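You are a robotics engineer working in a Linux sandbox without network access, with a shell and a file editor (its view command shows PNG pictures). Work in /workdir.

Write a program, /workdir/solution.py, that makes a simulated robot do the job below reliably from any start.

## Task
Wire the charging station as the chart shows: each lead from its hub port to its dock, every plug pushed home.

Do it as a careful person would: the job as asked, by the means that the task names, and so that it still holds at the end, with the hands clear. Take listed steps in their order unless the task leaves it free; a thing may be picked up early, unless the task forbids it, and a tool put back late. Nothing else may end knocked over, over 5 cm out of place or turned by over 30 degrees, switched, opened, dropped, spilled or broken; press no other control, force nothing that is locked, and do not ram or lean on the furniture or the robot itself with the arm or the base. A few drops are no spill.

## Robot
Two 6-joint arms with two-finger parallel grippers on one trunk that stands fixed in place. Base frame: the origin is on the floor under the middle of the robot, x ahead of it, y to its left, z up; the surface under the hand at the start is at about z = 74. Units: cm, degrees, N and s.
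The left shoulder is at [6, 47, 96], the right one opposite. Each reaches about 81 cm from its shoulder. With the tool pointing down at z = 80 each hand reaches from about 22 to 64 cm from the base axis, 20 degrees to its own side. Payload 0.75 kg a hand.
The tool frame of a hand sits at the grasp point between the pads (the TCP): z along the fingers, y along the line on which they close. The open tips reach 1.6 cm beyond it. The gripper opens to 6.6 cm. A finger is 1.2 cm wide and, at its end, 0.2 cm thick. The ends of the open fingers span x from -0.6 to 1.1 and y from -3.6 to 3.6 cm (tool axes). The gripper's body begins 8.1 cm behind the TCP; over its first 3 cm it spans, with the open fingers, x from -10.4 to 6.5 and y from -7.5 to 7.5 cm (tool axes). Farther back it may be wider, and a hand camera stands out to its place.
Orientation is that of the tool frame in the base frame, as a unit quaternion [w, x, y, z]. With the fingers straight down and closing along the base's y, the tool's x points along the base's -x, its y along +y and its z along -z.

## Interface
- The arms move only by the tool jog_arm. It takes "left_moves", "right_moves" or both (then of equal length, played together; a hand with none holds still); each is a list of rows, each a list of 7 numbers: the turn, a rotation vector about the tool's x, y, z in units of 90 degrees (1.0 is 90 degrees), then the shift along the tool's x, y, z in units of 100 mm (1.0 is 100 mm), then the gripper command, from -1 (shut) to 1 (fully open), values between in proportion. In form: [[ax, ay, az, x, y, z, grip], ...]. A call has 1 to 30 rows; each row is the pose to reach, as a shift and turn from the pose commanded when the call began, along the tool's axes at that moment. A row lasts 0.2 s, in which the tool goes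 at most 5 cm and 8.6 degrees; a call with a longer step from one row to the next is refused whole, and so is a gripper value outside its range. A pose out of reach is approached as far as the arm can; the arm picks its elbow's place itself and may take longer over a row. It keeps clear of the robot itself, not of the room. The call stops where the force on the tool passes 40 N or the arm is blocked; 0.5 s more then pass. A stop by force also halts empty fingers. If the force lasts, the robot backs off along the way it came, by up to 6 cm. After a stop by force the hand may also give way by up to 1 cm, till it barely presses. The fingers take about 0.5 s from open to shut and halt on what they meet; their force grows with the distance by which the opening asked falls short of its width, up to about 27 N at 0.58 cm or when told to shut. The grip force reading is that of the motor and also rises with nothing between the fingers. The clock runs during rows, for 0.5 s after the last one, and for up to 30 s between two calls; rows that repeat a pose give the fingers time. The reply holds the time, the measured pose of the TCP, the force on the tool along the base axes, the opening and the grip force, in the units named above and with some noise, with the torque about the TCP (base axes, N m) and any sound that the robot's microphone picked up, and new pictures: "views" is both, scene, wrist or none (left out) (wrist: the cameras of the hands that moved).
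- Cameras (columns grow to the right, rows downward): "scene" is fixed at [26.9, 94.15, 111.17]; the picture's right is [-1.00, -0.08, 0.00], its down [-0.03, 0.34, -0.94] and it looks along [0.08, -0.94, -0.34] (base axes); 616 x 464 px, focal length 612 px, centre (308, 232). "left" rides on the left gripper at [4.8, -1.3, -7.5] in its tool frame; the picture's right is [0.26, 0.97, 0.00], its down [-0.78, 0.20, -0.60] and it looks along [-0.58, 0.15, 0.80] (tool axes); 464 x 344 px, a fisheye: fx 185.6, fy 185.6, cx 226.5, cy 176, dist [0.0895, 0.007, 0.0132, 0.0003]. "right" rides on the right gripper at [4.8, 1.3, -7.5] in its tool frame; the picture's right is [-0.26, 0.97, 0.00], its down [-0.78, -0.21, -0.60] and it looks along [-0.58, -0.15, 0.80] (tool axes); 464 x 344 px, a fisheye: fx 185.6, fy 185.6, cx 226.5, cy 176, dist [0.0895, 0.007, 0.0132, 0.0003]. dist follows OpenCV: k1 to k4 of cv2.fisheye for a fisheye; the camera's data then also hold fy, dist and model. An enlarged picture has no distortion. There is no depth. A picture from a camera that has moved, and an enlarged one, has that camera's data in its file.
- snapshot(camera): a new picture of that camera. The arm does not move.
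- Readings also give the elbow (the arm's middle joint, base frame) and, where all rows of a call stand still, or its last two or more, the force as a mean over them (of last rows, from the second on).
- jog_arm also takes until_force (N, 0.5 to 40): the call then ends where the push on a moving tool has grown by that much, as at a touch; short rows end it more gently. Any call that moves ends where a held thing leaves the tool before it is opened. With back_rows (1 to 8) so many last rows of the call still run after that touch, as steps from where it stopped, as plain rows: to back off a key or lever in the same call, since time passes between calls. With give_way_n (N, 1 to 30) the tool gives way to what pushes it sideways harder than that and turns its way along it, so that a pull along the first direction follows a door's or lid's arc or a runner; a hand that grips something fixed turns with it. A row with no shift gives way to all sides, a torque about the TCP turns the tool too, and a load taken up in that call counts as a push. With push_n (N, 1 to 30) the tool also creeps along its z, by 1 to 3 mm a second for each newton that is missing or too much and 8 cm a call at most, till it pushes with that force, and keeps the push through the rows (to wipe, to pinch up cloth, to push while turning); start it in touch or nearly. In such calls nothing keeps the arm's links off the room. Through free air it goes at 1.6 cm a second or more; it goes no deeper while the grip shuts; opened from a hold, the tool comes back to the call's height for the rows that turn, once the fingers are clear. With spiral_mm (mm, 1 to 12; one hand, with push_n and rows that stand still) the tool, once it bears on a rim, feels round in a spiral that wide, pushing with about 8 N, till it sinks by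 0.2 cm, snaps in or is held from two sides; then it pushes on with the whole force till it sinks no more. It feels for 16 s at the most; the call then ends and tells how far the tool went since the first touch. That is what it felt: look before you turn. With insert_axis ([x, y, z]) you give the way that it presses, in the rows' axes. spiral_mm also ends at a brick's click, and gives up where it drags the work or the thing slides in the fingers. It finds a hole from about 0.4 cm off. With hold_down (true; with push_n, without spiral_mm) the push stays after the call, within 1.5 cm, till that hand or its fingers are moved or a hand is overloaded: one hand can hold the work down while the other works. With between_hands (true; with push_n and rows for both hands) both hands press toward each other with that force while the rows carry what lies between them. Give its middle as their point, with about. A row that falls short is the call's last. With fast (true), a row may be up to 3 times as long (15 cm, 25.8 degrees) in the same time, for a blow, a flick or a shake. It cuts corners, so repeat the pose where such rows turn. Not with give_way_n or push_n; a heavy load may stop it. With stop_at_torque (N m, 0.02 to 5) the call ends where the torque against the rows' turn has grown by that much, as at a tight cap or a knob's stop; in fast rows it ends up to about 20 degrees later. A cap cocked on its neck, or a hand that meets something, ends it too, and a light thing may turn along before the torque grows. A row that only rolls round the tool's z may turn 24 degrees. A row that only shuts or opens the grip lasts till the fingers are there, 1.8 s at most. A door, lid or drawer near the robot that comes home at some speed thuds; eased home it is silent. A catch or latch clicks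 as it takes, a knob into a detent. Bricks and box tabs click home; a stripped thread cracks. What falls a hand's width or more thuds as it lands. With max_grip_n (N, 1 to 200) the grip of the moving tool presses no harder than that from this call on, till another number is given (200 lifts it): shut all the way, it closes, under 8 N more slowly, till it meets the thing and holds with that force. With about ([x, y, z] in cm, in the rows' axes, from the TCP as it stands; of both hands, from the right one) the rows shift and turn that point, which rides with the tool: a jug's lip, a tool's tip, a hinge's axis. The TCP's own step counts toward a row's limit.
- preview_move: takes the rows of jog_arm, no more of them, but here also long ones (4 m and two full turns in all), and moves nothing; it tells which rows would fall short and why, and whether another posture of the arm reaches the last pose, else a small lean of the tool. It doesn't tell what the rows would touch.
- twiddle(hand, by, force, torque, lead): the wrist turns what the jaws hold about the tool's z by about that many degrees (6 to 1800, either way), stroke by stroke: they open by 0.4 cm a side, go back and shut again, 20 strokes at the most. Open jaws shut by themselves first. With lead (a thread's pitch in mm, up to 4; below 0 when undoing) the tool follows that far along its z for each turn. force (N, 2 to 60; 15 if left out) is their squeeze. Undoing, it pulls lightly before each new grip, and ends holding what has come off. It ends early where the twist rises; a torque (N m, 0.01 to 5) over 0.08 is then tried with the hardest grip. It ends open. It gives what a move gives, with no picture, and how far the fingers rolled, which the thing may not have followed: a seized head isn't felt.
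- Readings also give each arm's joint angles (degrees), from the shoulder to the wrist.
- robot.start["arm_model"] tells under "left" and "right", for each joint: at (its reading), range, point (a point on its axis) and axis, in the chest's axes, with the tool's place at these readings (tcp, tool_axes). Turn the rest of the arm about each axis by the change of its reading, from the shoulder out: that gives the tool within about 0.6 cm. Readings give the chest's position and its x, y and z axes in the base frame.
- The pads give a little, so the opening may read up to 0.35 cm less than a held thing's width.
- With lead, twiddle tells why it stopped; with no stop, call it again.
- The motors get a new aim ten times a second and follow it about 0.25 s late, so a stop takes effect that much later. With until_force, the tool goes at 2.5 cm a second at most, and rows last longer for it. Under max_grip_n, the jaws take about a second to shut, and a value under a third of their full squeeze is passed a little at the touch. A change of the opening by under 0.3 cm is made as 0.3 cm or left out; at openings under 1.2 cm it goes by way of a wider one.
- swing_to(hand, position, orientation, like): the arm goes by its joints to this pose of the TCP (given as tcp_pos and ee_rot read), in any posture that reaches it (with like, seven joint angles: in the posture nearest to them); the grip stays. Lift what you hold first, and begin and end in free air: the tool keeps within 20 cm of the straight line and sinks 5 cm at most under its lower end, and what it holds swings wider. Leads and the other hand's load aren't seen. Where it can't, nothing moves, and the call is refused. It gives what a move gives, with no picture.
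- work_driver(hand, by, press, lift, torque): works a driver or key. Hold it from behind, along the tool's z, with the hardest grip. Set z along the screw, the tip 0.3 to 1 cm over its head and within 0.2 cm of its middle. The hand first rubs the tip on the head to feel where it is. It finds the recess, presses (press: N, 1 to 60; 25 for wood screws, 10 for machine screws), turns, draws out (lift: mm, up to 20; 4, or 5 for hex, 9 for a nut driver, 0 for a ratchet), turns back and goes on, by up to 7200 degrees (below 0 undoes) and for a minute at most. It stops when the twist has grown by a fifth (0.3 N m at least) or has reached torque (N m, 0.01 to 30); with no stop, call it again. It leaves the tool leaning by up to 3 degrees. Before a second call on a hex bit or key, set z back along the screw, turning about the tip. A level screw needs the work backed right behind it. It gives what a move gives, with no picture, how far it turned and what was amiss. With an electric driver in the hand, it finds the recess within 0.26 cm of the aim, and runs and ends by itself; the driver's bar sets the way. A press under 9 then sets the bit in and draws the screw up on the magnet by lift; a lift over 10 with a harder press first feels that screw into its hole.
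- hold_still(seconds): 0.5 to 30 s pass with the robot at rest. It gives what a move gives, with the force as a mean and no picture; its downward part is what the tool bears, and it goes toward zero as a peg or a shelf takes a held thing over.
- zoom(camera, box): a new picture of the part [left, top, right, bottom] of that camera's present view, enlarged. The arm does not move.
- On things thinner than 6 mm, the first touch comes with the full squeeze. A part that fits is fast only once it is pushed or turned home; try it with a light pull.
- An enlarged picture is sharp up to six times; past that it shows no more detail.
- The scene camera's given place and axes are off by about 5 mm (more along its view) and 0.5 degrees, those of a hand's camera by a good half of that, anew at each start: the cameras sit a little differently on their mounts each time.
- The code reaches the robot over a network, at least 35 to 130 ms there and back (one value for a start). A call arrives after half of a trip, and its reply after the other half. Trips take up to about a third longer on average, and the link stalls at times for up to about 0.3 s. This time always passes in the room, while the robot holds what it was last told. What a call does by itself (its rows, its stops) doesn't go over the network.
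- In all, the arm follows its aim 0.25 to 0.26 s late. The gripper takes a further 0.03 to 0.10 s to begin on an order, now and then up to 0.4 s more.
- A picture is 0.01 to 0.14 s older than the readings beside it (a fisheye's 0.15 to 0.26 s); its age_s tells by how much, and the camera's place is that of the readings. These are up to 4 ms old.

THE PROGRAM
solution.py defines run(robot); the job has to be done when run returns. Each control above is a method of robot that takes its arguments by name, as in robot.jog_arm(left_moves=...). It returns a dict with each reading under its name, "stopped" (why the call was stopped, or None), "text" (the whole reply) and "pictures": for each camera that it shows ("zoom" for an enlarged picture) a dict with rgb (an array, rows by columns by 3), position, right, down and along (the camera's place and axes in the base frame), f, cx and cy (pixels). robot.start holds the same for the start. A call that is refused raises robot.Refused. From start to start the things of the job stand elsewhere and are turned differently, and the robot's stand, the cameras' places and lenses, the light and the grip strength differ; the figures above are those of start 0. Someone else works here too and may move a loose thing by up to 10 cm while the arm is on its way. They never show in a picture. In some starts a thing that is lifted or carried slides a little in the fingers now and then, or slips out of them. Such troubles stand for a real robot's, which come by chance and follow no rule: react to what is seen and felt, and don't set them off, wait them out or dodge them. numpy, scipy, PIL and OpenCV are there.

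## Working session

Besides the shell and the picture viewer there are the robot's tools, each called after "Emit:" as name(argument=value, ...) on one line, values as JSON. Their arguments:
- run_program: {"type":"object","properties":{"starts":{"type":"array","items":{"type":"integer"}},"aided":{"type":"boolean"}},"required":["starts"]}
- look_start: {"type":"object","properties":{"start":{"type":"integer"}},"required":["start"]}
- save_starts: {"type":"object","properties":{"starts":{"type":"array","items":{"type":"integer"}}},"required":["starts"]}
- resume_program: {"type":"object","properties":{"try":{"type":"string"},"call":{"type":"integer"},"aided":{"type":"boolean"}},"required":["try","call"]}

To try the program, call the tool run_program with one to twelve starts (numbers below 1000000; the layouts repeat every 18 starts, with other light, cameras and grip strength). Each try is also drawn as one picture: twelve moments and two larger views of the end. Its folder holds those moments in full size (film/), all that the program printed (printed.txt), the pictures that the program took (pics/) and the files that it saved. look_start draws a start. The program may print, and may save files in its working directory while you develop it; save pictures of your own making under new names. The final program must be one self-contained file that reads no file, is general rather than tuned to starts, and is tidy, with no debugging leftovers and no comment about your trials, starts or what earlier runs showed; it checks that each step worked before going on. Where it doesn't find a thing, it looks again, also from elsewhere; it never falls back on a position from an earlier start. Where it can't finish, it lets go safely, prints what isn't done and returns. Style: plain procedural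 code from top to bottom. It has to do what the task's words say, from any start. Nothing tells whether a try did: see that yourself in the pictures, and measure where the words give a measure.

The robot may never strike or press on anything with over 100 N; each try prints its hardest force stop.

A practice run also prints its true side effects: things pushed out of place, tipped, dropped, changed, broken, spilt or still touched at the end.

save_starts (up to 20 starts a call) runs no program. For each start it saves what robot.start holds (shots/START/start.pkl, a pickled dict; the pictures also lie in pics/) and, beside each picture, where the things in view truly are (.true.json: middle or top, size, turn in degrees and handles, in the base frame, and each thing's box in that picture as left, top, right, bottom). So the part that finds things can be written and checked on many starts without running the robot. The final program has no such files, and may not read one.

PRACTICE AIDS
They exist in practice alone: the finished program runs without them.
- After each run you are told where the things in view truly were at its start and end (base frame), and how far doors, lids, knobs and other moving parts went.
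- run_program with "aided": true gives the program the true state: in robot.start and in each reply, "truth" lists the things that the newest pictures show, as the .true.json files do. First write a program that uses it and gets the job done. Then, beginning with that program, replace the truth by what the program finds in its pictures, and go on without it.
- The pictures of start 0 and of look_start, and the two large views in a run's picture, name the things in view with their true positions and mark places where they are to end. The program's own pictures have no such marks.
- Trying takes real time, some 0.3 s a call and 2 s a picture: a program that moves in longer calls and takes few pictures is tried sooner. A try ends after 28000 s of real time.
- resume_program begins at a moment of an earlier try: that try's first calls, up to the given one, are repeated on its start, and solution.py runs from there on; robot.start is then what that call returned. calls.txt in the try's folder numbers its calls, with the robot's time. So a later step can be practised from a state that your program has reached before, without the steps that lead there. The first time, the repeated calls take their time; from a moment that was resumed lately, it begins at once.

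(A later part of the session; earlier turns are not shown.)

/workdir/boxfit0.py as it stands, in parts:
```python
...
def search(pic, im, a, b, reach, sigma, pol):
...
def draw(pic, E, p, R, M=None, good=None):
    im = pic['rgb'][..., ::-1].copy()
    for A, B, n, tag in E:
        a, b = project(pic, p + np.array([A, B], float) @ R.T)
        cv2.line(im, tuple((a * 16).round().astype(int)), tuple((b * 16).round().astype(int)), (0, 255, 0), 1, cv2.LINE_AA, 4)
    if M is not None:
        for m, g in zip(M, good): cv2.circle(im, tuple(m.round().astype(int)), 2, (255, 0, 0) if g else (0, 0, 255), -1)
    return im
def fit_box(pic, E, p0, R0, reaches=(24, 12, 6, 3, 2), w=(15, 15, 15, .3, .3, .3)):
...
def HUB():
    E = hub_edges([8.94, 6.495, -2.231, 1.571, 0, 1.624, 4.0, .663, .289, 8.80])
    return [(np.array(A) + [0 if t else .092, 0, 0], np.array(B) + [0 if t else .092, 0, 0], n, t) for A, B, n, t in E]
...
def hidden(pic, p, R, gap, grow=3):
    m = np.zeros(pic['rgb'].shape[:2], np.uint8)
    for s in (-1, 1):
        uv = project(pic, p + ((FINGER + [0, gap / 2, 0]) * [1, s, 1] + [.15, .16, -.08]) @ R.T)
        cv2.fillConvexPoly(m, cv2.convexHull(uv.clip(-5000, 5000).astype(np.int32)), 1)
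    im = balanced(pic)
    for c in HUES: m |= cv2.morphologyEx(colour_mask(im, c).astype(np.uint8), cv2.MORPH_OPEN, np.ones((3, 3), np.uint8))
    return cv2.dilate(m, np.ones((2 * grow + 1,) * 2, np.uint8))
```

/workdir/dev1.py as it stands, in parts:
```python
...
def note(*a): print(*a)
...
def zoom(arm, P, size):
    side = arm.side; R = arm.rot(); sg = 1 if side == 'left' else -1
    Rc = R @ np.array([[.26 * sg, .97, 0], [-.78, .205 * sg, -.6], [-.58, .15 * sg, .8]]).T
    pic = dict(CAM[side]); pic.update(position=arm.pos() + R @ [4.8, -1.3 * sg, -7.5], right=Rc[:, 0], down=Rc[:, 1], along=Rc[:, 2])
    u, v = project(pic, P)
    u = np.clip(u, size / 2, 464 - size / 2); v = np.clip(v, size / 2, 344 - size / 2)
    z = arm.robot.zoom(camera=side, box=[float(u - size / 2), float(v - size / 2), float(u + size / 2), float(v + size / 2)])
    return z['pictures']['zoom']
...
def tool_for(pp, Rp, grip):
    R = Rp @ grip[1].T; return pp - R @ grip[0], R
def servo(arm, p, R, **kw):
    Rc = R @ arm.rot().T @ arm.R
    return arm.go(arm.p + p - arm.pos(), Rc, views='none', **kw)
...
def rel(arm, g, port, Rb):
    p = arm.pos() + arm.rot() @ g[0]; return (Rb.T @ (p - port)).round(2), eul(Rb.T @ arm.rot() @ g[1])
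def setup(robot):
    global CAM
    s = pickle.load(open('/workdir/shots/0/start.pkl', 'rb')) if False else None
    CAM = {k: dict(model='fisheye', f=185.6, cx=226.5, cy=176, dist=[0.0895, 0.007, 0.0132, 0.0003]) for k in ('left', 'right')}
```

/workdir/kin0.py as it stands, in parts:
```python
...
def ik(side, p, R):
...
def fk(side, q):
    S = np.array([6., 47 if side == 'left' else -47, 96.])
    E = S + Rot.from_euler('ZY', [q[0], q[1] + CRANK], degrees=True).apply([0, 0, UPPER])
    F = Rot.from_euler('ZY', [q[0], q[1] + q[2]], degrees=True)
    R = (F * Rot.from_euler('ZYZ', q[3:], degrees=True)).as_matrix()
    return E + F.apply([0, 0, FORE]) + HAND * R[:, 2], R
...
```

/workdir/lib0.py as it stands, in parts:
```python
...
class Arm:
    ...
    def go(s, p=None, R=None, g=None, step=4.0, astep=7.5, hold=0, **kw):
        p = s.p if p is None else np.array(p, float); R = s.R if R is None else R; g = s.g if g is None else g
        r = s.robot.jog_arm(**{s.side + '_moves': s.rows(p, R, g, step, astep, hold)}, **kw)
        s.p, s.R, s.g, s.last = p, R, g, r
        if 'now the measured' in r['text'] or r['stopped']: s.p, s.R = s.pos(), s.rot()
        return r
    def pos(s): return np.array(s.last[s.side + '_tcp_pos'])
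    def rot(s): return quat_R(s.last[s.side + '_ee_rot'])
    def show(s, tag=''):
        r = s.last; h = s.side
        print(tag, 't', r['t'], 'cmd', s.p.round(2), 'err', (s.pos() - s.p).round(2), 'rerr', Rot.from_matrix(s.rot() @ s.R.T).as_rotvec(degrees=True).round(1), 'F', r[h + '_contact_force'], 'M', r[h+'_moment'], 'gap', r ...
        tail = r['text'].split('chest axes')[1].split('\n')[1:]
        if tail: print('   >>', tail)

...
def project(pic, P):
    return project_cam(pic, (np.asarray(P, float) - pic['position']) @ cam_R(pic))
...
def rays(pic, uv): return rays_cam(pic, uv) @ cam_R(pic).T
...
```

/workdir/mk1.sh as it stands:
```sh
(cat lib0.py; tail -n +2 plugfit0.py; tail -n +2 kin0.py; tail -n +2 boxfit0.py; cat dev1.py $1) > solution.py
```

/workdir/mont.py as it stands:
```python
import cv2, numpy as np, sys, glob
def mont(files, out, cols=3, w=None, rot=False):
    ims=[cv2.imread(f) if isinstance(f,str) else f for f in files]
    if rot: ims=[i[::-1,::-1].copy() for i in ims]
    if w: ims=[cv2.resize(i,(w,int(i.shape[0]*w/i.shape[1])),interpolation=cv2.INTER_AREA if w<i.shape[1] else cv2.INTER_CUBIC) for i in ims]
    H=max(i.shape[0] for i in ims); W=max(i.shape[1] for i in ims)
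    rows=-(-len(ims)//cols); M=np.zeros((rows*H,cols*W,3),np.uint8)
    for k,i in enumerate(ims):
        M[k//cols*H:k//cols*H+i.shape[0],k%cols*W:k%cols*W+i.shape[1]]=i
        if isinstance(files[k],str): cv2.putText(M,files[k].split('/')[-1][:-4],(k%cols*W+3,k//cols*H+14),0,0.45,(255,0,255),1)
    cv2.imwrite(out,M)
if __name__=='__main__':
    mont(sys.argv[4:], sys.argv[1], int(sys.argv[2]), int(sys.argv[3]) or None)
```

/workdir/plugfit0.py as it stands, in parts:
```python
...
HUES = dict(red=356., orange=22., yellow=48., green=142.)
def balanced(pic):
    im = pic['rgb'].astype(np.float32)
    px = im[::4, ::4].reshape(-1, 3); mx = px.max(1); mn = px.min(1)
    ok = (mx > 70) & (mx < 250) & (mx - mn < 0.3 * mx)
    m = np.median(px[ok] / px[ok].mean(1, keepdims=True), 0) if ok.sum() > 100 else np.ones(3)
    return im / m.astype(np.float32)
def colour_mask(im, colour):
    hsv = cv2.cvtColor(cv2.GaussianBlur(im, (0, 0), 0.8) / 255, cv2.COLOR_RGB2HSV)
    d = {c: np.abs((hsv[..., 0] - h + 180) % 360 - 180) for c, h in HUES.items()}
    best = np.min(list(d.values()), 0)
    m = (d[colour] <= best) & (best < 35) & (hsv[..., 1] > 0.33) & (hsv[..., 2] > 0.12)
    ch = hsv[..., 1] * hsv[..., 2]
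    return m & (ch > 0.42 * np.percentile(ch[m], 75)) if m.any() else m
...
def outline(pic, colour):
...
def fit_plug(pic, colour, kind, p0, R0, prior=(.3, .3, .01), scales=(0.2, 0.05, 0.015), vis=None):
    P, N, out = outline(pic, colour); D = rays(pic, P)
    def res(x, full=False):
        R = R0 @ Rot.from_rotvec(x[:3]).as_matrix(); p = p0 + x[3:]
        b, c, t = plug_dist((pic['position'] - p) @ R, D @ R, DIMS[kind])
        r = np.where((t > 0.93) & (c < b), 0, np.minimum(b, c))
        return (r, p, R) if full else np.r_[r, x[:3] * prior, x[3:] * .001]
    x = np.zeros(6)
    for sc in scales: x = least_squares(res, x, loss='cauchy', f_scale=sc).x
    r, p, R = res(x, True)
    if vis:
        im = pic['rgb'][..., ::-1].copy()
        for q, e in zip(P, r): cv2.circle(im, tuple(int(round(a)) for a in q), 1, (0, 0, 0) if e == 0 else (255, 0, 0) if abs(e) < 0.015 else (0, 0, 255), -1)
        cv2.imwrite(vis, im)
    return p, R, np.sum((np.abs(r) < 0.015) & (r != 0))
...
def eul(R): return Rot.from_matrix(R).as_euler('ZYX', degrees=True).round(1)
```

```bash
cd /workdir; python3 mont.py v/a.png 4 400 runs/014_start0/box_*.png runs/014_start0/held[0-2].png
```

```text
(no output)
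```

View /workdir/v/a.png

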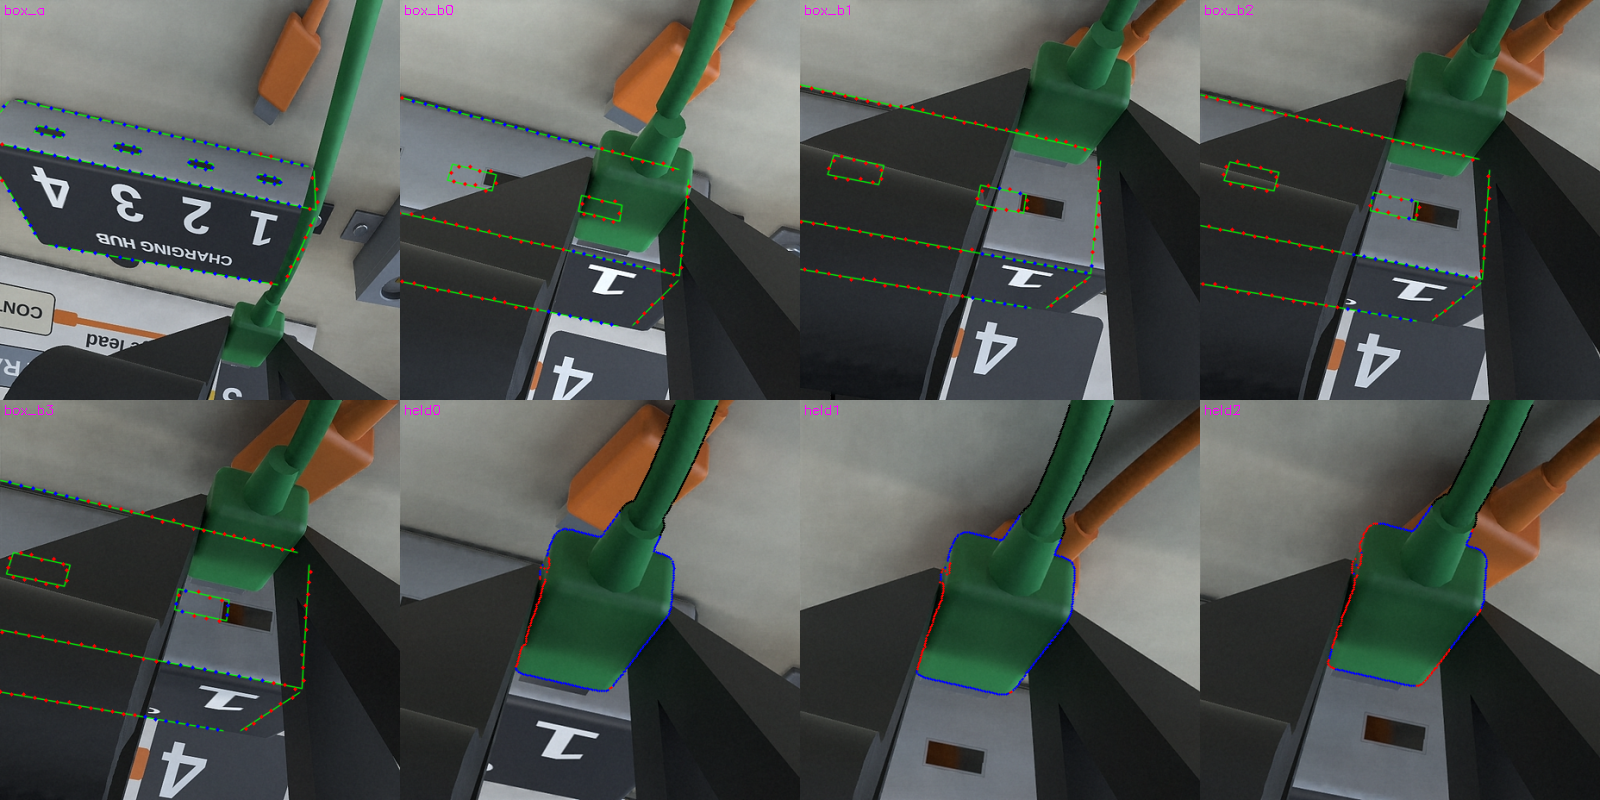

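```bash
cd /workdir
cat >> dev1.py <<'E'
PORT = dict(wide=(.663, .289), slim=(.48, .181), barrel=(.325, .325))
def find_port(pic, p, R, kind, radius=1.8, ppc=30):
    n = int((radius + 1.2) * ppc); s = np.arange(-n, n + 1) / ppc; Y, Z = np.meshgrid(s, s)
    uv = project(pic, p + Y[..., None] * R[:, 1] + Z[..., None] * R[:, 2]).astype(np.float32)
    im = cv2.remap(cv2.GaussianBlur(pic['rgb'].astype(np.float32), (0, 0), .7), uv[..., 0], uv[..., 1], cv2.INTER_LINEAR)
    ok = 1 - cv2.remap(pic['hid'], uv[..., 0], uv[..., 1], cv2.INTER_NEAREST, borderValue=1).astype(np.float32)
    m = int(1.1 * ppc); y = Y[n - m:n + m + 1, n - m:n + m + 1]; z = y.T; w, h = PORT[kind]
    d = np.hypot(y, z) - w if kind == 'barrel' else np.maximum(np.abs(y) - w, np.abs(z) - h)
    def stats(k):
        k = k.astype(np.float32); k /= k.sum(); c = cv2.filter2D(ok, -1, k) + 1e-6
        mu = cv2.filter2D(im * ok[..., None], -1, k) / c[..., None]
        var = cv2.filter2D((im * im).sum(2) * ok, -1, k) / c - (mu * mu).sum(2)
        return mu, np.maximum(var, 0), c
    a, va, ca = stats(d < -.03); b, vb, cb = stats((d > .06) & (d < .3))
    sc = np.linalg.norm(a - b, axis=2) / np.sqrt(vb + .3 * va + 9) * (ca > .7) * (cb > .6) * (np.hypot(Y, Z) < radius)
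    i = np.unravel_index(sc.argmax(), sc.shape)
    return p + Y[i] * R[:, 1] + Z[i] * R[:, 2], sc[i]
def low_look(arm, E, p, R, off, kind, tag):
    pic = zoom(arm, p + R @ off + [0, 0, .3], 110); pic['hid'] = hidden(pic, arm.pos(), arm.rot(), arm.last[arm.side + '_finger_gap'])
    q, sc = find_port(pic, p + R @ off, R, kind)
    E = [(np.array(A) - off, np.array(B) - off, n, t) for A, B, n, t in E]
    q, R, f = fit_box(pic, E, q, R, (8, 5, 3, 2), w=(40, 40, 40, 2, 2, 2))
    cv2.imwrite(f'box_{tag}.png', draw(pic, E, q, R, f['M'], f['good'])); note('port', q.round(2), eul(R), round(f['score'], 2), round(sc, 1))
    LOG.append((tag, pic, arm.last, q, R))
    return q - R @ off, R
E
python3 - <<'E'
s=open('/workdir/plugfit0.py').read()
s=s.replace("""    P, N, out = outline(pic, colour); D = rays(pic, P)
""","""    P, N, out = outline(pic, colour)
    if 'fing' in pic: P = P[pic['fing'][P[:, 1].astype(int).clip(0, 463), P[:, 0].astype(int).clip(0, 463)] == 0]
    D = rays(pic, P)
""")
open('/workdir/plugfit0.py','w').write(s)
E
cat > t9.py <<'E'
from boxfit0 import *
from kin0 import *
exec(open('dev1.py').read())
LOG, st = pickle.load(open('runs/014_start0/log.pkl','rb'))
ims=[]; off=np.array([0,6.,0])
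_,pic,last,p0,R0=LOG[0]
for tag,pic,last,p,R in LOG[2:]:
    q,sc=find_port(pic,p0+R0@off,R0,'wide',2.0)
    E=[(np.array(A) - off, np.array(B) - off, n, t) for A, B, n, t in HUB()]
    q2,R,f=fit_box(pic,E,q,R0,(8,5,3,2),w=(40,40,40,2,2,2))
    print(q.round(2),sc,q2.round(2),eul(R)); im=draw(pic,E,q2,R,f['M'],f['good']); im[cv2.morphologyEx(pic['hid'],cv2.MORPH_GRADIENT,np.ones((2,2)))>0]=(255,0,255); ims.append(im)
from mont import mont
mont(ims,'v/a.png',3)
E
python3 t9.py
```

```text
[49.04 12.79 75.9 ] 2.670942 [49.71 12.68 75.62] [ 4.2  0.1 -2.5]
[49.08 12.34 76.19] 15.493732 [49.72 12.52 75.89] [ 4.3  0.  -2.6]
[49.08 12.38 76.39] 11.426477 [49.95 12.54 75.95] [ 0.1 -0.4 -3.6]
```

View /workdir/v/a.png

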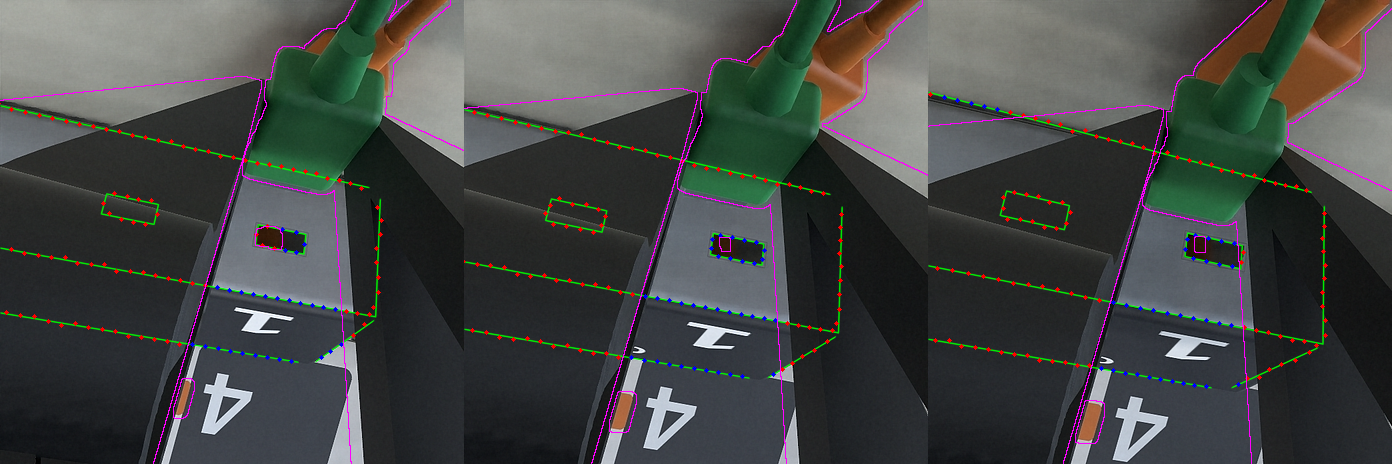

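```bash
cd /workdir; python3 - <<'E'
s=open('/workdir/boxfit0.py').read()
s=s.replace("cv2.morphologyEx(colour_mask(im, c).astype(np.uint8), cv2.MORPH_OPEN, np.ones((3, 3), np.uint8))","cv2.morphologyEx((colour_mask(im, c) & (im.max(2) - im.min(2) > 45)).astype(np.uint8), cv2.MORPH_OPEN, np.ones((3, 3), np.uint8))")
s=s.replace("    im = balanced(pic)\n    for c in HUES","    pic['fing'] = cv2.dilate(m, np.ones((5, 5), np.uint8)); im = balanced(pic)\n    for c in HUES")
open('/workdir/boxfit0.py','w').write(s)
import pickle
LOG, st = pickle.load(open('runs/014_start0/log.pkl','rb'))
open('st14.py','w').write('from numpy import array\nST = '+repr(st)+'\n')
E
cat > e7.py <<'E'
def truth(r, name):
    for t in r.get('truth', []):
        if t['name'] == name: return t
def run(robot):
    setup(robot); L = Arm(robot, 'left'); L.p, L.R, L.g = ST['p'], ST['R'], -1; g = ST['g']
    off = np.array([0, 6., 0]); Rb = Rot.from_euler('ZYX', [4.2, 0, -2.6], degrees=True).as_matrix(); hub = np.array([49.75, 12.54, 75.9]) - Rb @ off
    for k, d in enumerate((3.2, 2.7, 2.2)):
        t, R = tool_for(hub + Rb @ (off + [-d, 0, 0]), Rb, g); servo(L, t, R); L.show()
        hub, Rb = low_look(L, HUB(), hub, Rb, off, 'wide', f'c{k}'); print('rel', *rel(L, g, hub + Rb @ off, Rb))
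    for d in (1.8, 1.45):
        t, R = tool_for(hub + Rb @ (off + [-d, 0, 0]), Rb, g); servo(L, t, R); L.show(); print('rel', *rel(L, g, hub + Rb @ off, Rb))
    print(repr(dict(p=L.p, R=L.R, g=g, hub=hub, Rb=Rb)))
    pickle.dump((LOG, dict(p=L.p, R=L.R, g=g, hub=hub, Rb=Rb)), open('log.pkl', 'wb'))
    for k in range(14):
        r = L.go(L.p + Rb[:, 0] * .3, views='none' if k % 3 else 'scene', hold=1); L.show(); print('rel', *rel(L, g, hub + Rb @ off, Rb))
        if k % 3 == 0: zoom(L, hub + Rb @ off, 110); print([t for t in r['truth'] if t.get('name') == 'green wide plug'])
E
cat st14.py e7.py > e.py; sh mk1.sh e.py
```

```text
(no output)
```

Emit:
resume_program(try="014_start0", call=24, aided=true)

```text
start 0: the program ran to its end; ended at 41 s after 27 calls; force stops 0; side effects: charge lead green a is still touched; picture: runs/015_start0/film.png
truly, at the start (base frame, cm): green lead middle [28.8, 21.4, 74.2]; green wide plug middle [36.9, 10.1, 74.5], turned -112.0 degrees; green slim plug middle [42.4, 24.0, 74.5], turned -112.0 degrees; red lead middle [26.5, 39.2, 74.2]; red wide plug middle [37.7, 31.0, 74.5], turned -94.0 degrees; red barrel plug middle [38.7, 46.0, 74.6], turned -94.0 degrees; yellow lead middle [27.6, -24.5, 74.2]; yellow wide plug middle [41.5, -25.1, 74.5], turned -125.0 degrees; yellow barrel plug middle [32.9, -37.4, 74.6], turned -125.0 degrees; orange lead middle [31.8, 7.6, 74.3]; orange wide plug middle [45.4, 10.8, 74.5], turned -110.0 degrees; orange slim plug middle [40.3, -3.3, 74.5], turned -110.0 degrees; wiring chart middle [73.1, -0.9, 87.3], turned -96.0 degrees
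truly, at the end (base frame, cm): green lead middle [33.3, 15.4, 74.5]; green wide plug middle [47.1, 9.2, 75.9], turned -90.0 degrees; green slim plug middle [42.7, 23.8, 74.5], turned -84.0 degrees; red lead middle [26.5, 39.2, 74.2]; red wide plug middle [37.7, 31.0, 74.5], turned -94.0 degrees; red barrel plug middle [38.7, 46.0, 74.6], turned -94.0 degrees; yellow lead middle [27.6, -24.5, 74.2]; yellow wide plug middle [41.5, -25.1, 74.5], turned -125.0 degrees; yellow barrel plug middle [32.9, -37.4, 74.6], turned -125.0 degrees; orange lead middle [31.9, 7.9, 74.3]; orange wide plug middle [45.3, 10.9, 74.5], turned -112.0 degrees; orange slim plug middle [40.3, -3.3, 74.5], turned -110.0 degrees; wiring chart middle [73.1, -0.9, 87.3], turned -96.0 degrees
99 78.  ] err [-0.87 -0.49 -0.09] rerr [ 0.5  0.1 -0.5] F [-7.3, 2.0, 1.7] M [0.08, 0.04, 0.11] gap 1.59 27.0 None
rel [-1.01 -0.76  0.48] [-0.4 -0.2 -0.5]
[{'name': 'green wide plug', 'centre': [47.1, 10.7, 76.8], 'size': [1.7, 1.0, 4.7], 'yaw': -91.0, 'tilt': 91, 'foot_top_z': [76.3, 77.4]}]
 t 31.7 cmd [47.96 12.01 78.  ] err [-1.17 -0.57 -0.18] rerr [ 0.5  0.3 -0.8] F [-10.1, 4.1, 3.5] M [0.05, 0.03, 0.05] gap 1.59 27.5 None
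rel [-1.02 -0.82  0.38] [-0.6  0.1 -0.4]
 t 32.8 cmd [48.26 12.03 78.  ] err [-1.42 -0.83 -0.3 ] rerr [ 0.3  0.5 -0.9] F [-13.3, 4.9, 4.2] M [-0.02, 0.04, 0.08] gap 1.59 26.7 None
rel [-1.   -1.07  0.24] [-0.7  0.3 -0.6]
 t 33.8 cmd [48.55 12.06 78.  ] err [-1.71 -0.99 -0.35] rerr [ 0.5  0.7 -1.3] F [-14.9, 5.1, 3.9] M [0.0, 0.06, 0.0] gap 1.59 26.7 None
rel [-1.01 -1.2   0.18] [-1.   0.4 -0.4]
[{'name': 'green wide plug', 'centre': [47.1, 10.3, 76.6], 'size': [1.7, 1.0, 4.7], 'yaw': -91.0, 'tilt': 91, 'foot_top_z': [76.0, 77.1]}]
 t 35.0 cmd [48.85 12.08 78.  ] err [-2.01 -1.17 -0.44] rerr [ 0.5  0.9 -1.3] F [-16.1, 6.5, 4.4] M [-0.02, 0.07, 0.07] gap 1.59 27.1 None
rel [-1.02 -1.36  0.07] [-1.   0.6 -0.4]
 t 36.0 cmd [49.15 12.1  78.  ] err [-2.31 -1.34 -0.53] rerr [ 0.4  1.  -1.4] F [-18.6, 6.3, 3.5] M [0.01, 0.08, 0.09] gap 1.59 27.3 None
rel [-1.04 -1.51 -0.03] [-1.2  0.8 -0.5]
 t 37.0 cmd [49.45 12.12 78.  ] err [-2.58 -1.53 -0.59] rerr [ 0.5  1.1 -1.4] F [-21.4, 7.4, 3.7] M [0.01, 0.11, 0.15] gap 1.59 27.5 None
rel [-1.02 -1.67 -0.1 ] [-1.1  0.9 -0.4]
[{'name': 'green wide plug', 'centre': [47.1, 9.8, 76.3], 'size': [1.7, 1.0, 4.7], 'yaw': -90.0, 'tilt': 91, 'foot_top_z': [75.8, 76.9]}]
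 t 38.2 cmd [49.75 12.15 78.  ] err [-2.85 -1.75 -0.71] rerr [ 0.5  1.3 -1.6] F [-22.5, 8.3, 6.0] M [0.01, 0.11, 0.12] gap 1.61 26.8 None
rel [-1.01 -1.87 -0.24] [-1.4  1.1 -0.4]
 t 39.2 cmd [50.05 12.17 78.  ] err [-3.15 -1.89 -0.82] rerr [ 0.5  1.6 -1.8] F [-22.5, 7.6, 5.0] M [0.02, 0.14, 0.17] gap 1.61 27.8 None
rel [-1.03 -1.99 -0.37] [-1.5  1.4 -0.4]
 t 40.2 cmd [50.35 12.19 78.  ] err [-3.42 -2.09 -0.93] rerr [ 0.6  1.7 -1.7] F [-24.6, 8.4, 5.2] M [0.03, 0.15, 0.17] gap 1.61 27.5 None
rel [-1.01 -2.16 -0.49] [-1.4  1.5 -0.3]
[{'name': 'green wide plug', 'centre': [47.1, 9.3, 76.0], 'size': [1.7, 1.0, 4.7], 'yaw': -90.0, 'tilt': 91, 'foot_top_z': [75.5, 76.5]}]
 t 41.4 cmd [50.65 12.21 78.  ] err [-3.74 -2.27 -1.05] rerr [ 0.6  2.  -2. ] F [-26.5, 8.3, 4.6] M [0.03, 0.18, 0.19] gap 1.61 26.5 None
rel [-1.05 -2.32 -0.63] [-1.7  1.7 -0.2]
```

```bash
cd /workdir; head -52 runs/015_start0/printed.txt | cut -c1-190; cat runs/015_start0/calls.txt | tail -28 | head -12; python3 mont.py v/a.png 4 400 runs/015_start0/box_c*.png $(ls runs/015_start0/pics/*zoom.png | tail -5)
```

```text
 t 21.6 cmd [44.35 11.58 77.11] err [ 0.36  0.29 -0.48] rerr [ 0.7 -0.   0.1] F [2.3, -1.6, 0.6] M [-0.04, 0.01, -0.02] gap 1.61 27.4 None
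port [49.77 12.65 75.96] [ 4.  -0.1 -2.6] 0.16 3.0
rel [-2.92 -0.09 -0.75] [0.4 0.3 0. ]
 t 22.9 cmd [44.55 11.73 77.85] err [ 0.09  0.35 -1.1 ] rerr [1.  0.3 0.3] F [2.1, -1.8, -2.0] M [-0.09, 0.0, 0.01] gap 1.61 27.3 None
port [49.81 12.66 76.02] [ 3.5 -0.3 -2.8] 0.13 3.7
rel [-3.01  0.1  -0.68] [0.7 0.4 0.5]
 t 24.2 cmd [45.34 11.76 78.52] err [-0.19  0.6  -1.3 ] rerr [1.5 0.7 0.1] F [1.3, -1.3, -2.7] M [0.01, -0.03, 0.0] gap 1.61 26.5 None
port [49.92 12.73 75.98] [ 4.3 -0.1 -2.8] 0.13 3.9
rel [-2.59  0.25 -0.17] [-1.   0.2  0.5]
 t 25.5 cmd [46.15 11.54 78.7 ] err [-0.15  0.28 -0.6 ] rerr [ 0.9  0.3 -0.2] F [-0.7, 0.9, -0.6] M [-0.05, 0.0, -0.07] gap 1.61 27.2 None
rel [-1.77 -0.39  0.69] [-0.3 -0.3 -0.6]
 t 26.3 cmd [46.46 11.9  77.99] err [-0.03  0.07  0.08] rerr [ 0.5 -0.3  0.1] F [-1.9, 2.6, 0.9] M [-0.04, 0.01, -0.01] gap 1.61 27.1 None
rel [-1.33 -0.25  0.68] [ 0.3 -0.6 -0.4]
{'p': array([46.46033046, 11.89900687, 77.9944765 ]), 'R': array([[-0.85428653, -0.09388361,  0.51125375],
       [-0.1125629 ,  0.9936287 , -0.00562446],
       [-0.50746837, -0.0623531 , -0.85941139]]), 'g': (array([-1.18698907,  0.31587416,  2.31945619]), array([[-0.86329551, -0.01267153, -0.50453969],
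       [-0.01616673,  0.99986606,  0.00255051],
       [ 0.50443979,  0.0103586 , -0.86338473]])), 'hub': array([50.36538867,  6.75637721, 76.27404727]), 'Rb': array([[ 0.99720251, -0.0746    , -0.00469034],
       [ 0.07473946,  0.99604174,  0.04811311],
       [ 0.00108254, -0.04832907,  0.99883088]])}
 t 27.3 cmd [46.76 11.92 77.99] err [-0.02 -0.    0.11] rerr [ 0.6 -0.5  0.1] F [-2.9, 1.6, 0.8] M [0.0, -0.04, -0.01] gap 1.61 26.8 None
rel [-1.02 -0.32  0.71] [ 0.2 -0.8 -0.4]
[{'name': 'green wide plug', 'centre': [47.1, 11.1, 77.0], 'size': [1.7, 1.0, 4.7], 'yaw': -90.0, 'tilt': 92, 'foot_top_z': [76.5, 77.6]}]
 t 28.5 cmd [47.06 11.94 78.  ] err [-0.29 -0.06  0.11] rerr [ 0.6 -0.3 -0. ] F [-3.3, 2.7, 1.8] M [0.01, -0.01, -0.01] gap 1.59 26.9 None
rel [-1.   -0.37  0.71] [ 0.1 -0.6 -0.4]
 t 29.5 cmd [47.36 11.97 78.  ] err [-0.59 -0.2   0.  ] rerr [ 0.5 -0.2 -0.1] F [-6.4, 2.7, 2.1] M [-0.02, 0.0, -0.02] gap 1.59 27.2 None
rel [-1.01 -0.47  0.59] [ 0.1 -0.5 -0.5]
 t 30.6 cmd [47.66 11.99 78.  ] err [-0.87 -0.49 -0.09] rerr [ 0.5  0.1 -0.5] F [-7.3, 2.0, 1.7] M [0.08, 0.04, 0.11] gap 1.59 27.0 None
rel [-1.01 -0.76  0.48] [-0.4 -0.2 -0.5]
[{'name': 'green wide plug', 'centre': [47.1, 10.7, 76.8], 'size': [1.7, 1.0, 4.7], 'yaw': -91.0, 'tilt': 91, 'foot_top_z': [76.3, 77.4]}]
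 t 31.7 cmd [47.96 12.01 78.  ] err [-1.17 -0.57 -0.18] rerr [ 0.5  0.3 -0.8] F [-10.1, 4.1, 3.5] M [0.05, 0.03, 0.05] gap 1.59 27.5 None
rel [-1.02 -0.82  0.38] [-0.6  0.1 -0.4]
 t 32.8 cmd [48.26 12.03 78.  ] err [-1.42 -0.83 -0.3 ] rerr [ 0.3  0.5 -0.9] F [-13.3, 4.9, 4.2] M [-0.02, 0.04, 0.08] gap 1.59 26.7 None
rel [-1.   -1.07  0.24] [-0.7  0.3 -0.6]
 t 33.8 cmd [48.55 12.06 78.  ] err [-1.71 -0.99 -0.35] rerr [ 0.5  0.7 -1.3] F [-14.9, 5.1, 3.9] M [0.0, 0.06, 0.0] gap 1.59 26.7 None
rel [-1.01 -1.2   0.18] [-1.   0.4 -0.4]
[{'name': 'green wide plug', 'centre': [47.1, 10.3, 76.6], 'size': [1.7, 1.0, 4.7], 'yaw': -91.0, 'tilt': 91, 'foot_top_z': [76.0, 77.1]}]
 t 35.0 cmd [48.85 12.08 78.  ] err [-2.01 -1.17 -0.44] rerr [ 0.5  0.9 -1.3] F [-16.1, 6.5, 4.4] M [-0.02, 0.07, 0.07] gap 1.59 27.1 None
rel [-1.02 -1.36  0.07] [-1.   0.6 -0.4]
 t 36.0 cmd [49.15 12.1  78.  ] err [-2.31 -1.34 -0.53] rerr [ 0.4  1.  -1.4] F [-18.6, 6.3, 3.5] M [0.01, 0.08, 0.09] gap 1.59 27.3 None
rel [-1.04 -1.51 -0.03] [-1.2  0.8 -0.5]
 t 37.0 cmd [49.45 12.12 78.  ] err [-2.58 -1.53 -0.59] rerr [ 0.5  1.1 -1.4] F [-21.4, 7.4, 3.7] M [0.01, 0.11, 0.15] gap 1.59 27.5 None
rel [-1.02 -1.67 -0.1 ] [-1.1  0.9 -0.4]
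[{'name': 'green wide plug', 'centre': [47.1, 9.8, 76.3], 'size': [1.7, 1.0, 4.7], 'yaw': -90.0, 'tilt': 91, 'foot_top_z': [75.8, 76.9]}]
 t 38.2 cmd [49.75 12.15 78.  ] err [-2.85 -1.75 -0.71] rerr [ 0.5  1.3 -1.6] F [-22.5, 8.3, 6.0] M [0.01, 0.11, 0.12] gap 1.61 26.8 None
rel [-1.01 -1.87 -0.24] [-1.4  1.1 -0.4]
 t 39.2 cmd [50.05 12.17 78.  ] err [-3.15 -1.89 -0.82] rerr [ 0.5  1.6 -1.8] F [-22.5, 7.6, 5.0] M [0.02, 0.14, 0.17] gap 1.61 27.8 None
rel [-1.03 -1.99 -0.37] [-1.5  1.4 -0.4]
 t 40.2 cmd [50.35 12.19 78.  ] err [-3.42 -2.09 -0.93] rerr [ 0.6  1.7 -1.7] F [-24.6, 8.4, 5.2] M [0.03, 0.15, 0.17] gap 1.61 27.5 None
rel [-1.01 -2.16 -0.49] [-1.4  1.5 -0.3]
[{'name': 'green wide plug', 'centre': [47.1, 9.3, 76.0], 'size': [1.7, 1.0, 4.7], 'yaw': -90.0, 'tilt': 91, 'foot_top_z': [75.5, 76.5]}]
 t 41.4 cmd [50.65 12.21 78.  ] err [-3.74 -2.27 -1.05] rerr [ 0.6  2.  -2. ] F [-26.5, 8.3, 4.6] M [0.03, 0.18, 0.19] gap 1.61 26.5 None
24 20.6 s zoom
25 21.6 s jog_arm
26 21.7 s zoom
27 22.9 s jog_arm
28 23.0 s zoom
29 24.2 s jog_arm
30 24.3 s zoom
31 25.5 s jog_arm
32 26.3 s jog_arm
33 27.3 s jog_arm
34 27.5 s zoom
35 28.5 s jog_arm
```

View /workdir/v/a.png

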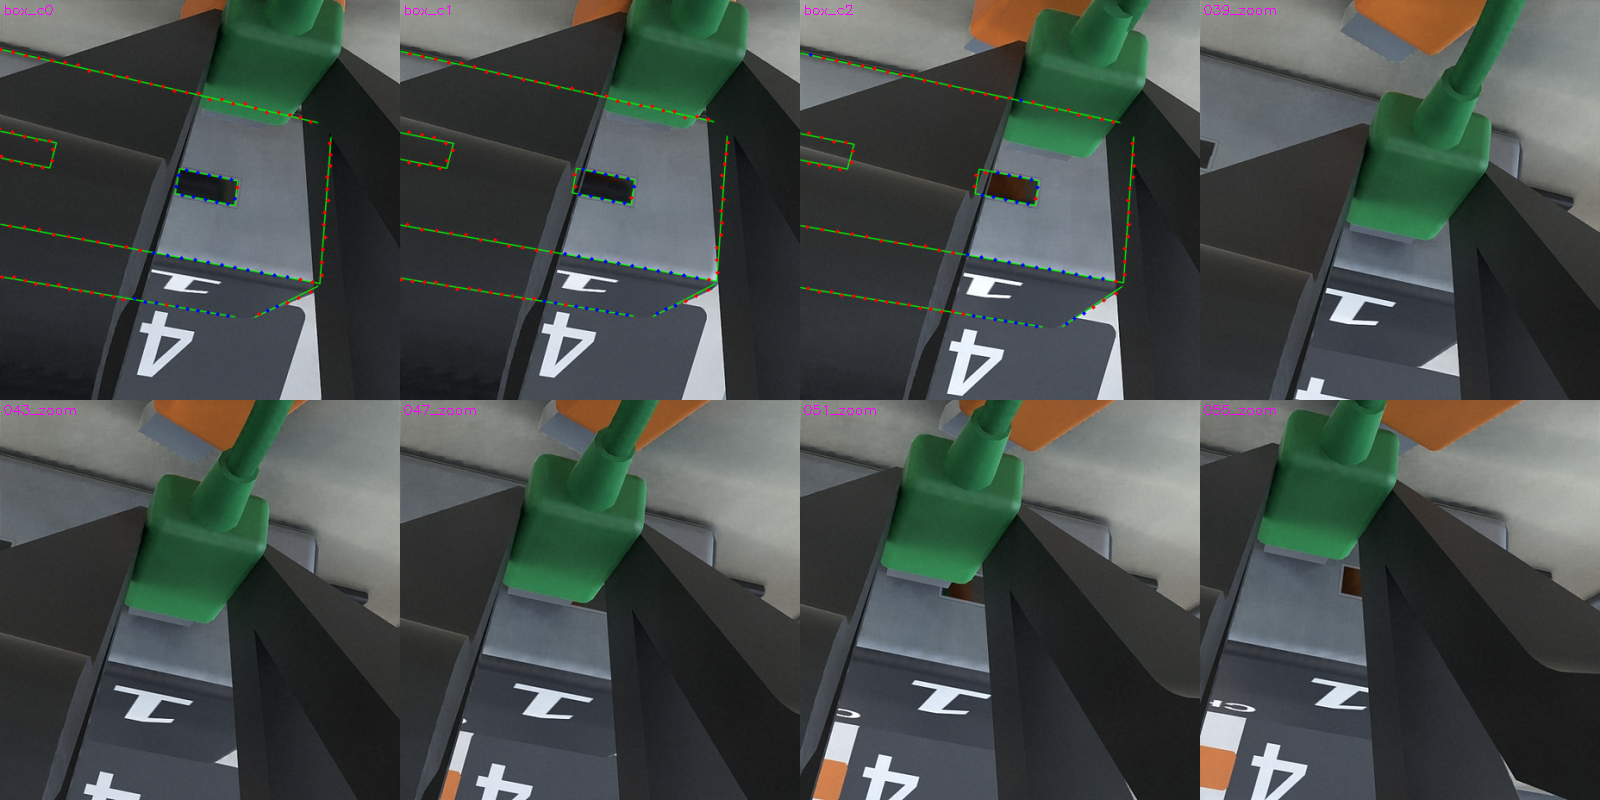

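```bash
cd /workdir
cat >> kin0.py <<'E'
def jac(side, q):
    p, R = fk(side, q); J = np.zeros((6, 6))
    for i in range(6):
        p2, R2 = fk(side, q + np.eye(6)[i] * .01); J[:3, i] = (p2 - p) / .01; J[3:, i] = Rot.from_matrix(R2 @ R.T).as_rotvec(degrees=True) / .01
    return J
E
cat > t10.py <<'E'
from kin0 import *
import re
np.set_printoptions(linewidth=200,suppress=True,precision=2)
Rc=np.array([[-0.85428653, -0.09388361,  0.51125375],[-0.1125629 ,  0.9936287 , -0.00562446],[-0.50746837, -0.0623531 , -0.85941139]])
rows=[]
for l in open('runs/015_start0/printed.txt'):
    if l.startswith(' t '):
        v=[np.array([float(x) for x in re.split('[ ,]+',m.strip())]) for m in re.findall(r'\[(.*?)\]',l)]
        if float(l.split()[1])>26:
            c,e,r,F,M=v; qc=ik('left',c,Rc); qm=ik('left',c+e,Rot.from_rotvec(r,degrees=True).as_matrix()@Rc); J=jac('left',qm)
            tau=J[:3].T@F*180/np.pi/100+J[3:].T@M
            print(qm-qc,tau); rows.append((qm-qc,tau))
D=np.array(rows); print([np.polyfit(D[:,0,i],D[:,1,i],1) for i in range(6)], qm)
for s in (0,4):
    log=pickle.load(open(f'runs/011_start{s}/log.pkl','rb')); rows=[]
    for c,m,j,F,M,t in log:
        J=jac('left',m); rows.append((m-c,J[:3].T@np.array(F)*180/np.pi/100+J[3:].T@np.array(M)))
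    D=np.array(rows); print([np.polyfit(D[:,0,i],D[:,1,i],1) for i in range(6)]); print(D[[5,6,7,8,20,21,22,23],1])
E
python3 t10.py
```

```text
[-0.19 -0.04  0.01  0.63  0.55 -0.5 ] [ 0.38  0.08  0.91 -0.11  0.51 -0.01]
[-0.32  0.03 -0.11  0.97  0.71 -0.81] [-0.38  0.1   0.89 -0.18  0.36  0.01]
[-0.55 -0.17  0.21  0.77  0.71 -0.8 ] [-0.07 -0.21  1.02 -0.16  0.59  0.01]
[-0.87 -0.21  0.53  0.88  0.55 -1.25] [-1.17 -0.01  1.67 -0.45  0.64  0.01]
[-1.21 -0.12  0.42  0.35  0.57 -0.77] [-1.67  0.31  1.9  -0.64  0.69 -0.05]
[-1.45 -0.25  0.84  0.28  0.36 -0.76] [-1.87 -0.05  2.61 -0.74  1.1  -0.02]
[-1.76 -0.14  0.82  0.01  0.26 -0.86] [-2.68  0.02  3.34 -1.05  1.3  -0.08]
[-2.08 -0.19  0.95 -0.2   0.37 -0.55] [-3.27  0.43  3.89 -1.17  1.39 -0.  ]
[-2.44 -0.17  1.04 -0.36  0.5  -0.76] [-3.09  0.5   4.41 -1.3   1.73 -0.07]
[-2.77 -0.22  1.33 -0.3   0.37 -1.15] [-4.08  1.3   5.24 -1.6   1.83 -0.07]
[-3.14 -0.17  1.34 -0.3   0.62 -1.45] [-4.62  1.71  6.15 -1.91  2.18 -0.13]
[-3.46 -0.09  1.36 -0.49  0.63 -1.44] [-4.72  0.73  5.97 -1.85  2.35 -0.1 ]
[-3.72 -0.12  1.58 -0.81  0.59 -1.3 ] [-4.98  1.22  6.1  -1.97  2.31 -0.14]
[-4.11  0.01  1.53 -0.75  0.87 -1.76] [-5.47  1.51  6.75 -2.17  2.57 -0.14]
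[-4.4  -0.01  1.74 -1.06  0.79 -1.56] [-6.23  2.1   7.36 -2.42  2.68 -0.15]
[array([1.47, 0.26]), array([2.36, 0.94]), array([3.8 , 0.44]), array([ 1.17, -1.15]), array([1.25, 0.78]), array([0.12, 0.06])] [-49.61  43.79  85.54  36.99  36.41 -81.29]
[array([-1.44,  0.07]), array([0.18, 0.14]), array([1.52, 0.16]), array([ 0.25, -0.2 ]), array([-0.93,  0.27]), array([0.05, 0.  ])]
[[ 0.21  0.19  0.85 -0.12  0.47 -0.01]
 [ 1.    0.23  0.8  -0.02  0.56 -0.06]
 [ 0.38 -0.38  0.54 -0.07  0.49 -0.03]
 [ 0.42  0.49  1.   -0.15  0.53 -0.04]
 [-0.34  0.43 -0.51  0.03 -0.51  0.01]
 [-0.23  0.13 -0.67  0.12 -0.5   0.06]
 [-0.59  0.36 -0.85  0.05 -0.74  0.05]
 [-0.12  0.49 -0.62  0.11 -0.51  0.05]]
[array([-1.41,  0.14]), array([0.2 , 0.09]), array([1.48, 0.41]), array([ 0.29, -0.13]), array([-0.71,  0.3 ]), array([0.04, 0.  ])]
[[ 0.53 -0.52  0.34  0.05  0.46 -0.01]
 [-0.17  0.11  0.91 -0.16  0.44  0.04]
 [ 0.22  0.1   0.91 -0.17  0.53 -0.01]
 [ 0.57  0.48  1.11 -0.11  0.62 -0.01]
 [ 0.06  0.45 -0.55  0.13 -0.45  0.03]
 [-0.38  0.11 -1.12  0.12 -0.76  0.01]
 [-0.16 -0.15 -0.94  0.15 -0.51  0.01]
 [-0.02  0.63 -0.45  0.12 -0.44  0.06]]
```

```bash
cd /workdir
cat >> dev1.py <<'E'
K = np.array([1.47, 4.6, 3.8, 1.17, 5, .15]); WID = np.array([.15, .78, .28, .22, .15, .15])
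def fine(arm, p, R, f=None, hold=0):
    qm = ik(arm.side, arm.pos(), arm.rot()); qc = ik(arm.side, arm.p, arm.R); q = ik(arm.side, p, R)
    if not hasattr(arm, 'c'): arm.c = np.array([.05, .68, -.05, .55, .3, -.15])
    s = np.clip((q - qm) / .06, -1, 1); edge = -(arm.c - np.sign(s) * WID)
    new = np.where(np.abs(s) < 1, qc, q + edge)
    if f is not None:
        J = jac(arm.side, qm); new = q - arm.c + np.sign(np.linalg.solve(J, np.r_[f, 0, 0, 0])) * WID + J[:3].T @ f * .573 / K
    pc, Rc = fk(arm.side, new); arm.go(pc, Rc, views='none', hold=hold)
    if f is None:
        q2 = ik(arm.side, arm.pos(), arm.rot()); o = q2 - new; mv = q2 - qm
        arm.c = np.where(np.abs(mv) > .15, .4 * arm.c + .6 * (o + np.sign(mv) * WID), np.clip(arm.c, o - WID, o + WID))
E
cat > e8.py <<'E'
def run(robot):
    setup(robot); L = Arm(robot, 'left'); L.p, L.R, L.g = ST['p'], ST['R'], -1; g = ST['g']
    off = np.array([0, 6., 0]); Rb = Rot.from_euler('ZYX', [4.2, 0, -2.6], degrees=True).as_matrix(); hub = np.array([49.75, 12.54, 75.9]) - Rb @ off
    def to(d, y=0, z=0, f=None):
        t, R = tool_for(hub + Rb @ (off + [-d, y, z]), Rb, g); fine(L, t, R, None if f is None else Rb[:, 0] * f)
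        r = rel(L, g, hub + Rb @ off, Rb); print(d, f, 'rel', *r, L.last['left_contact_force'], L.last['left_moment'], L.last['left_finger_gap'], L.last['text'].split('chest axes')[1].split('\n')[1:]); return r[0]
    for k, d in enumerate((3.4, 2.8)):
        to(d, -.4); hub, Rb = low_look(L, HUB(), hub, Rb, off, 'wide', f'c{k}')
    for d in (2.2, 1.8, 1.5, 1.3, 1.15): to(d)
    print(repr(dict(p=L.p, R=L.R, g=g, hub=hub, Rb=Rb, c=L.c)).replace('\n', '').replace(' ', ''))
    for d in (.9, .7, .5): r = to(d)
    for f in (3, 6, 9, 12, 15, 20, 25, 30, 0): r = to(-r[0] - .1, f=f)
    zoom(L, hub + Rb @ off, 110); robot.snapshot(camera='scene')
E
cat st14.py e8.py > e.py; sh mk1.sh e.py
```

```text
(no output)
```

Emit:
resume_program(try="014_start0", call=24)

```text
start 0: the program ran to its end; ended at 39 s after 23 calls; force stops 0; side effects: charge lead green a is still touched; picture: runs/016_start0/film.png
truly, at the start (base frame, cm): green lead middle [28.8, 21.4, 74.2]; green wide plug middle [36.9, 10.1, 74.5], turned -112.0 degrees; green slim plug middle [42.4, 24.0, 74.5], turned -112.0 degrees; red lead middle [26.5, 39.2, 74.2]; red wide plug middle [37.7, 31.0, 74.5], turned -94.0 degrees; red barrel plug middle [38.7, 46.0, 74.6], turned -94.0 degrees; yellow lead middle [27.6, -24.5, 74.2]; yellow wide plug middle [41.5, -25.1, 74.5], turned -125.0 degrees; yellow barrel plug middle [32.9, -37.4, 74.6], turned -125.0 degrees; orange lead middle [31.8, 7.6, 74.3]; orange wide plug middle [45.4, 10.8, 74.5], turned -110.0 degrees; orange slim plug middle [40.3, -3.3, 74.5], turned -110.0 degrees; wiring chart middle [73.1, -0.9, 87.3], turned -96.0 degrees
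truly, at the end (base frame, cm): green lead middle [33.7, 16.0, 74.6]; green wide plug middle [47.9, 11.1, 76.4], turned -92.0 degrees; green slim plug middle [42.7, 23.8, 74.5], turned -84.0 degrees; red lead middle [26.5, 39.2, 74.2]; red wide plug middle [37.7, 31.0, 74.5], turned -94.0 degrees; red barrel plug middle [38.7, 46.0, 74.6], turned -94.0 degrees; yellow lead middle [27.6, -24.5, 74.2]; yellow wide plug middle [41.5, -25.1, 74.5], turned -125.0 degrees; yellow barrel plug middle [32.9, -37.4, 74.6], turned -125.0 degrees; orange lead middle [31.9, 7.8, 74.3]; orange wide plug middle [45.4, 10.8, 74.5], turned -110.0 degrees; orange slim plug middle [40.3, -3.3, 74.5], turned -110.0 degrees; wiring chart middle [73.1, -0.9, 87.3], turned -96.0 degrees
08 -0.18  0.28] [-0.1 -0.4 -0.3] [-1.7, 2.4, 0.9] [-0.05, -0.01, -0.03] 1.61 []
1.8 None rel [-1.75 -0.19  0.01] [-0.1 -0.1 -0. ] [-1.7, 2.2, -0.1] [-0.04, 0.01, -0.03] 1.61 []
1.5 None rel [-1.48 -0.01  0.08] [-0.1  0.  -0. ] [-1.5, 2.1, 0.2] [-0.02, -0.04, -0.05] 1.61 []
1.3 None rel [-1.26 -0.1   0.07] [ 0.  -0.1 -0.1] [-2.1, 3.2, 0.8] [-0.01, -0.02, -0.07] 1.61 []
1.15 None rel [-1.12  0.02  0.06] [ 0.  -0.1 -0.1] [-0.9, 1.2, 1.2] [0.02, 0.0, 0.03] 1.61 []
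{'p':array([46.59793968,12.1437117,77.29955081]),'R':array([[-0.86134601,-0.10099689,0.49787817],[-0.11107747,0.99376708,0.00942248],[-0.49572658,-0.04718703,-0.86719579]]),'g':(array([-1.18698907,0.31587416,2.31945619]),array([[-0.86329551,-0.01267153,-0.50453969],[-0.01616673,0.99986606,0.00255051],[0.50443979,0.0103586,-0.86338473]])),'hub':array([50.39187259,6.79437469,76.210411]),'Rb':array([[9.96795709e-01,-7.98825548e-02,-4.13413404e-03],[7.99870743e-02,9.95832942e-01,4.38043291e-02],[6.17705143e-04,-4.39946446e-02,9.99031576e-01]]),'c':array([0.02571911,0.57138083,0.14146908,1.15783289,0.09615572,-0.68295712])}
0.9 None rel [-1.    0.02  0.03] [-0.1 -0.   0.2] [-1.4, 2.5, 0.9] [-0.02, 0.0, -0.04] 1.61 []
0.7 None rel [-1.01 -0.19 -0.14] [-0.   0.6 -0.2] [-4.3, 2.9, 1.2] [-0.02, -0.01, 0.01] 1.59 []
0.5 None rel [-1.   -0.23 -0.17] [ 0.3  0.6 -0.4] [-9.2, 4.3, 2.9] [-0.03, 0.04, 0.09] 1.59 []
0.9 3 rel [-0.98 -0.23 -0.16] [ 0.2  0.2 -0.1] [-10.4, 0.2, 0.3] [0.02, 0.17, 0.16] 1.59 []
0.88 6 rel [-0.99 -0.22 -0.16] [0.1 0.1 0.2] [-11.3, 2.0, 0.3] [-0.09, 0.18, 0.03] 1.59 []
0.89 9 rel [-0.98 -0.23 -0.16] [-0.   0.1  0.2] [-14.9, 1.0, -2.6] [-0.12, 0.31, 0.05] 1.59 []
0.88 12 rel [-0.97 -0.24 -0.17] [-0.1  0.1  0.1] [-16.1, 1.5, 0.3] [0.01, 0.24, 0.13] 1.59 []
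0.87 15 rel [-0.96 -0.24 -0.18] [-0.1  0.1  0.1] [-19.7, 0.2, -0.4] [-0.06, 0.36, 0.11] 1.59 []
0.86 20 rel [-0.96 -0.24 -0.18] [-0.   0.1  0.2] [-23.9, 0.4, -1.6] [-0.11, 0.41, 0.06] 1.59 []
0.86 25 rel [-1.01 -0.27 -0.14] [ 0.1 -0.1  0.1] [-1.0, -1.0, 1.0] [-0.05, -0.02, 0.04] 1.59 ['stops so far: 1', 'stopped in row 1 (left hand): the arm was blocked; the commanded pose is now the measured one']
0.91 30 rel [-0.14 -0.45  0.09] [-1.7 -0.7 -0.5] [1.2, -1.2, -1.3] [0.01, 0.06, 0.01] 1.61 ['heard: snap', 'stops so far: 2', 'stopped in row 3 (left hand): the arm was blocked; the commanded pose is now the measured one']
0.04000000000000001 0 rel [-0.15 -0.46  0.14] [-1.4 -0.1 -0.4] [2.4, -4.1, -8.4] [-0.1, 0.08, -0.2] 1.61 ['stops so far: 2']
```

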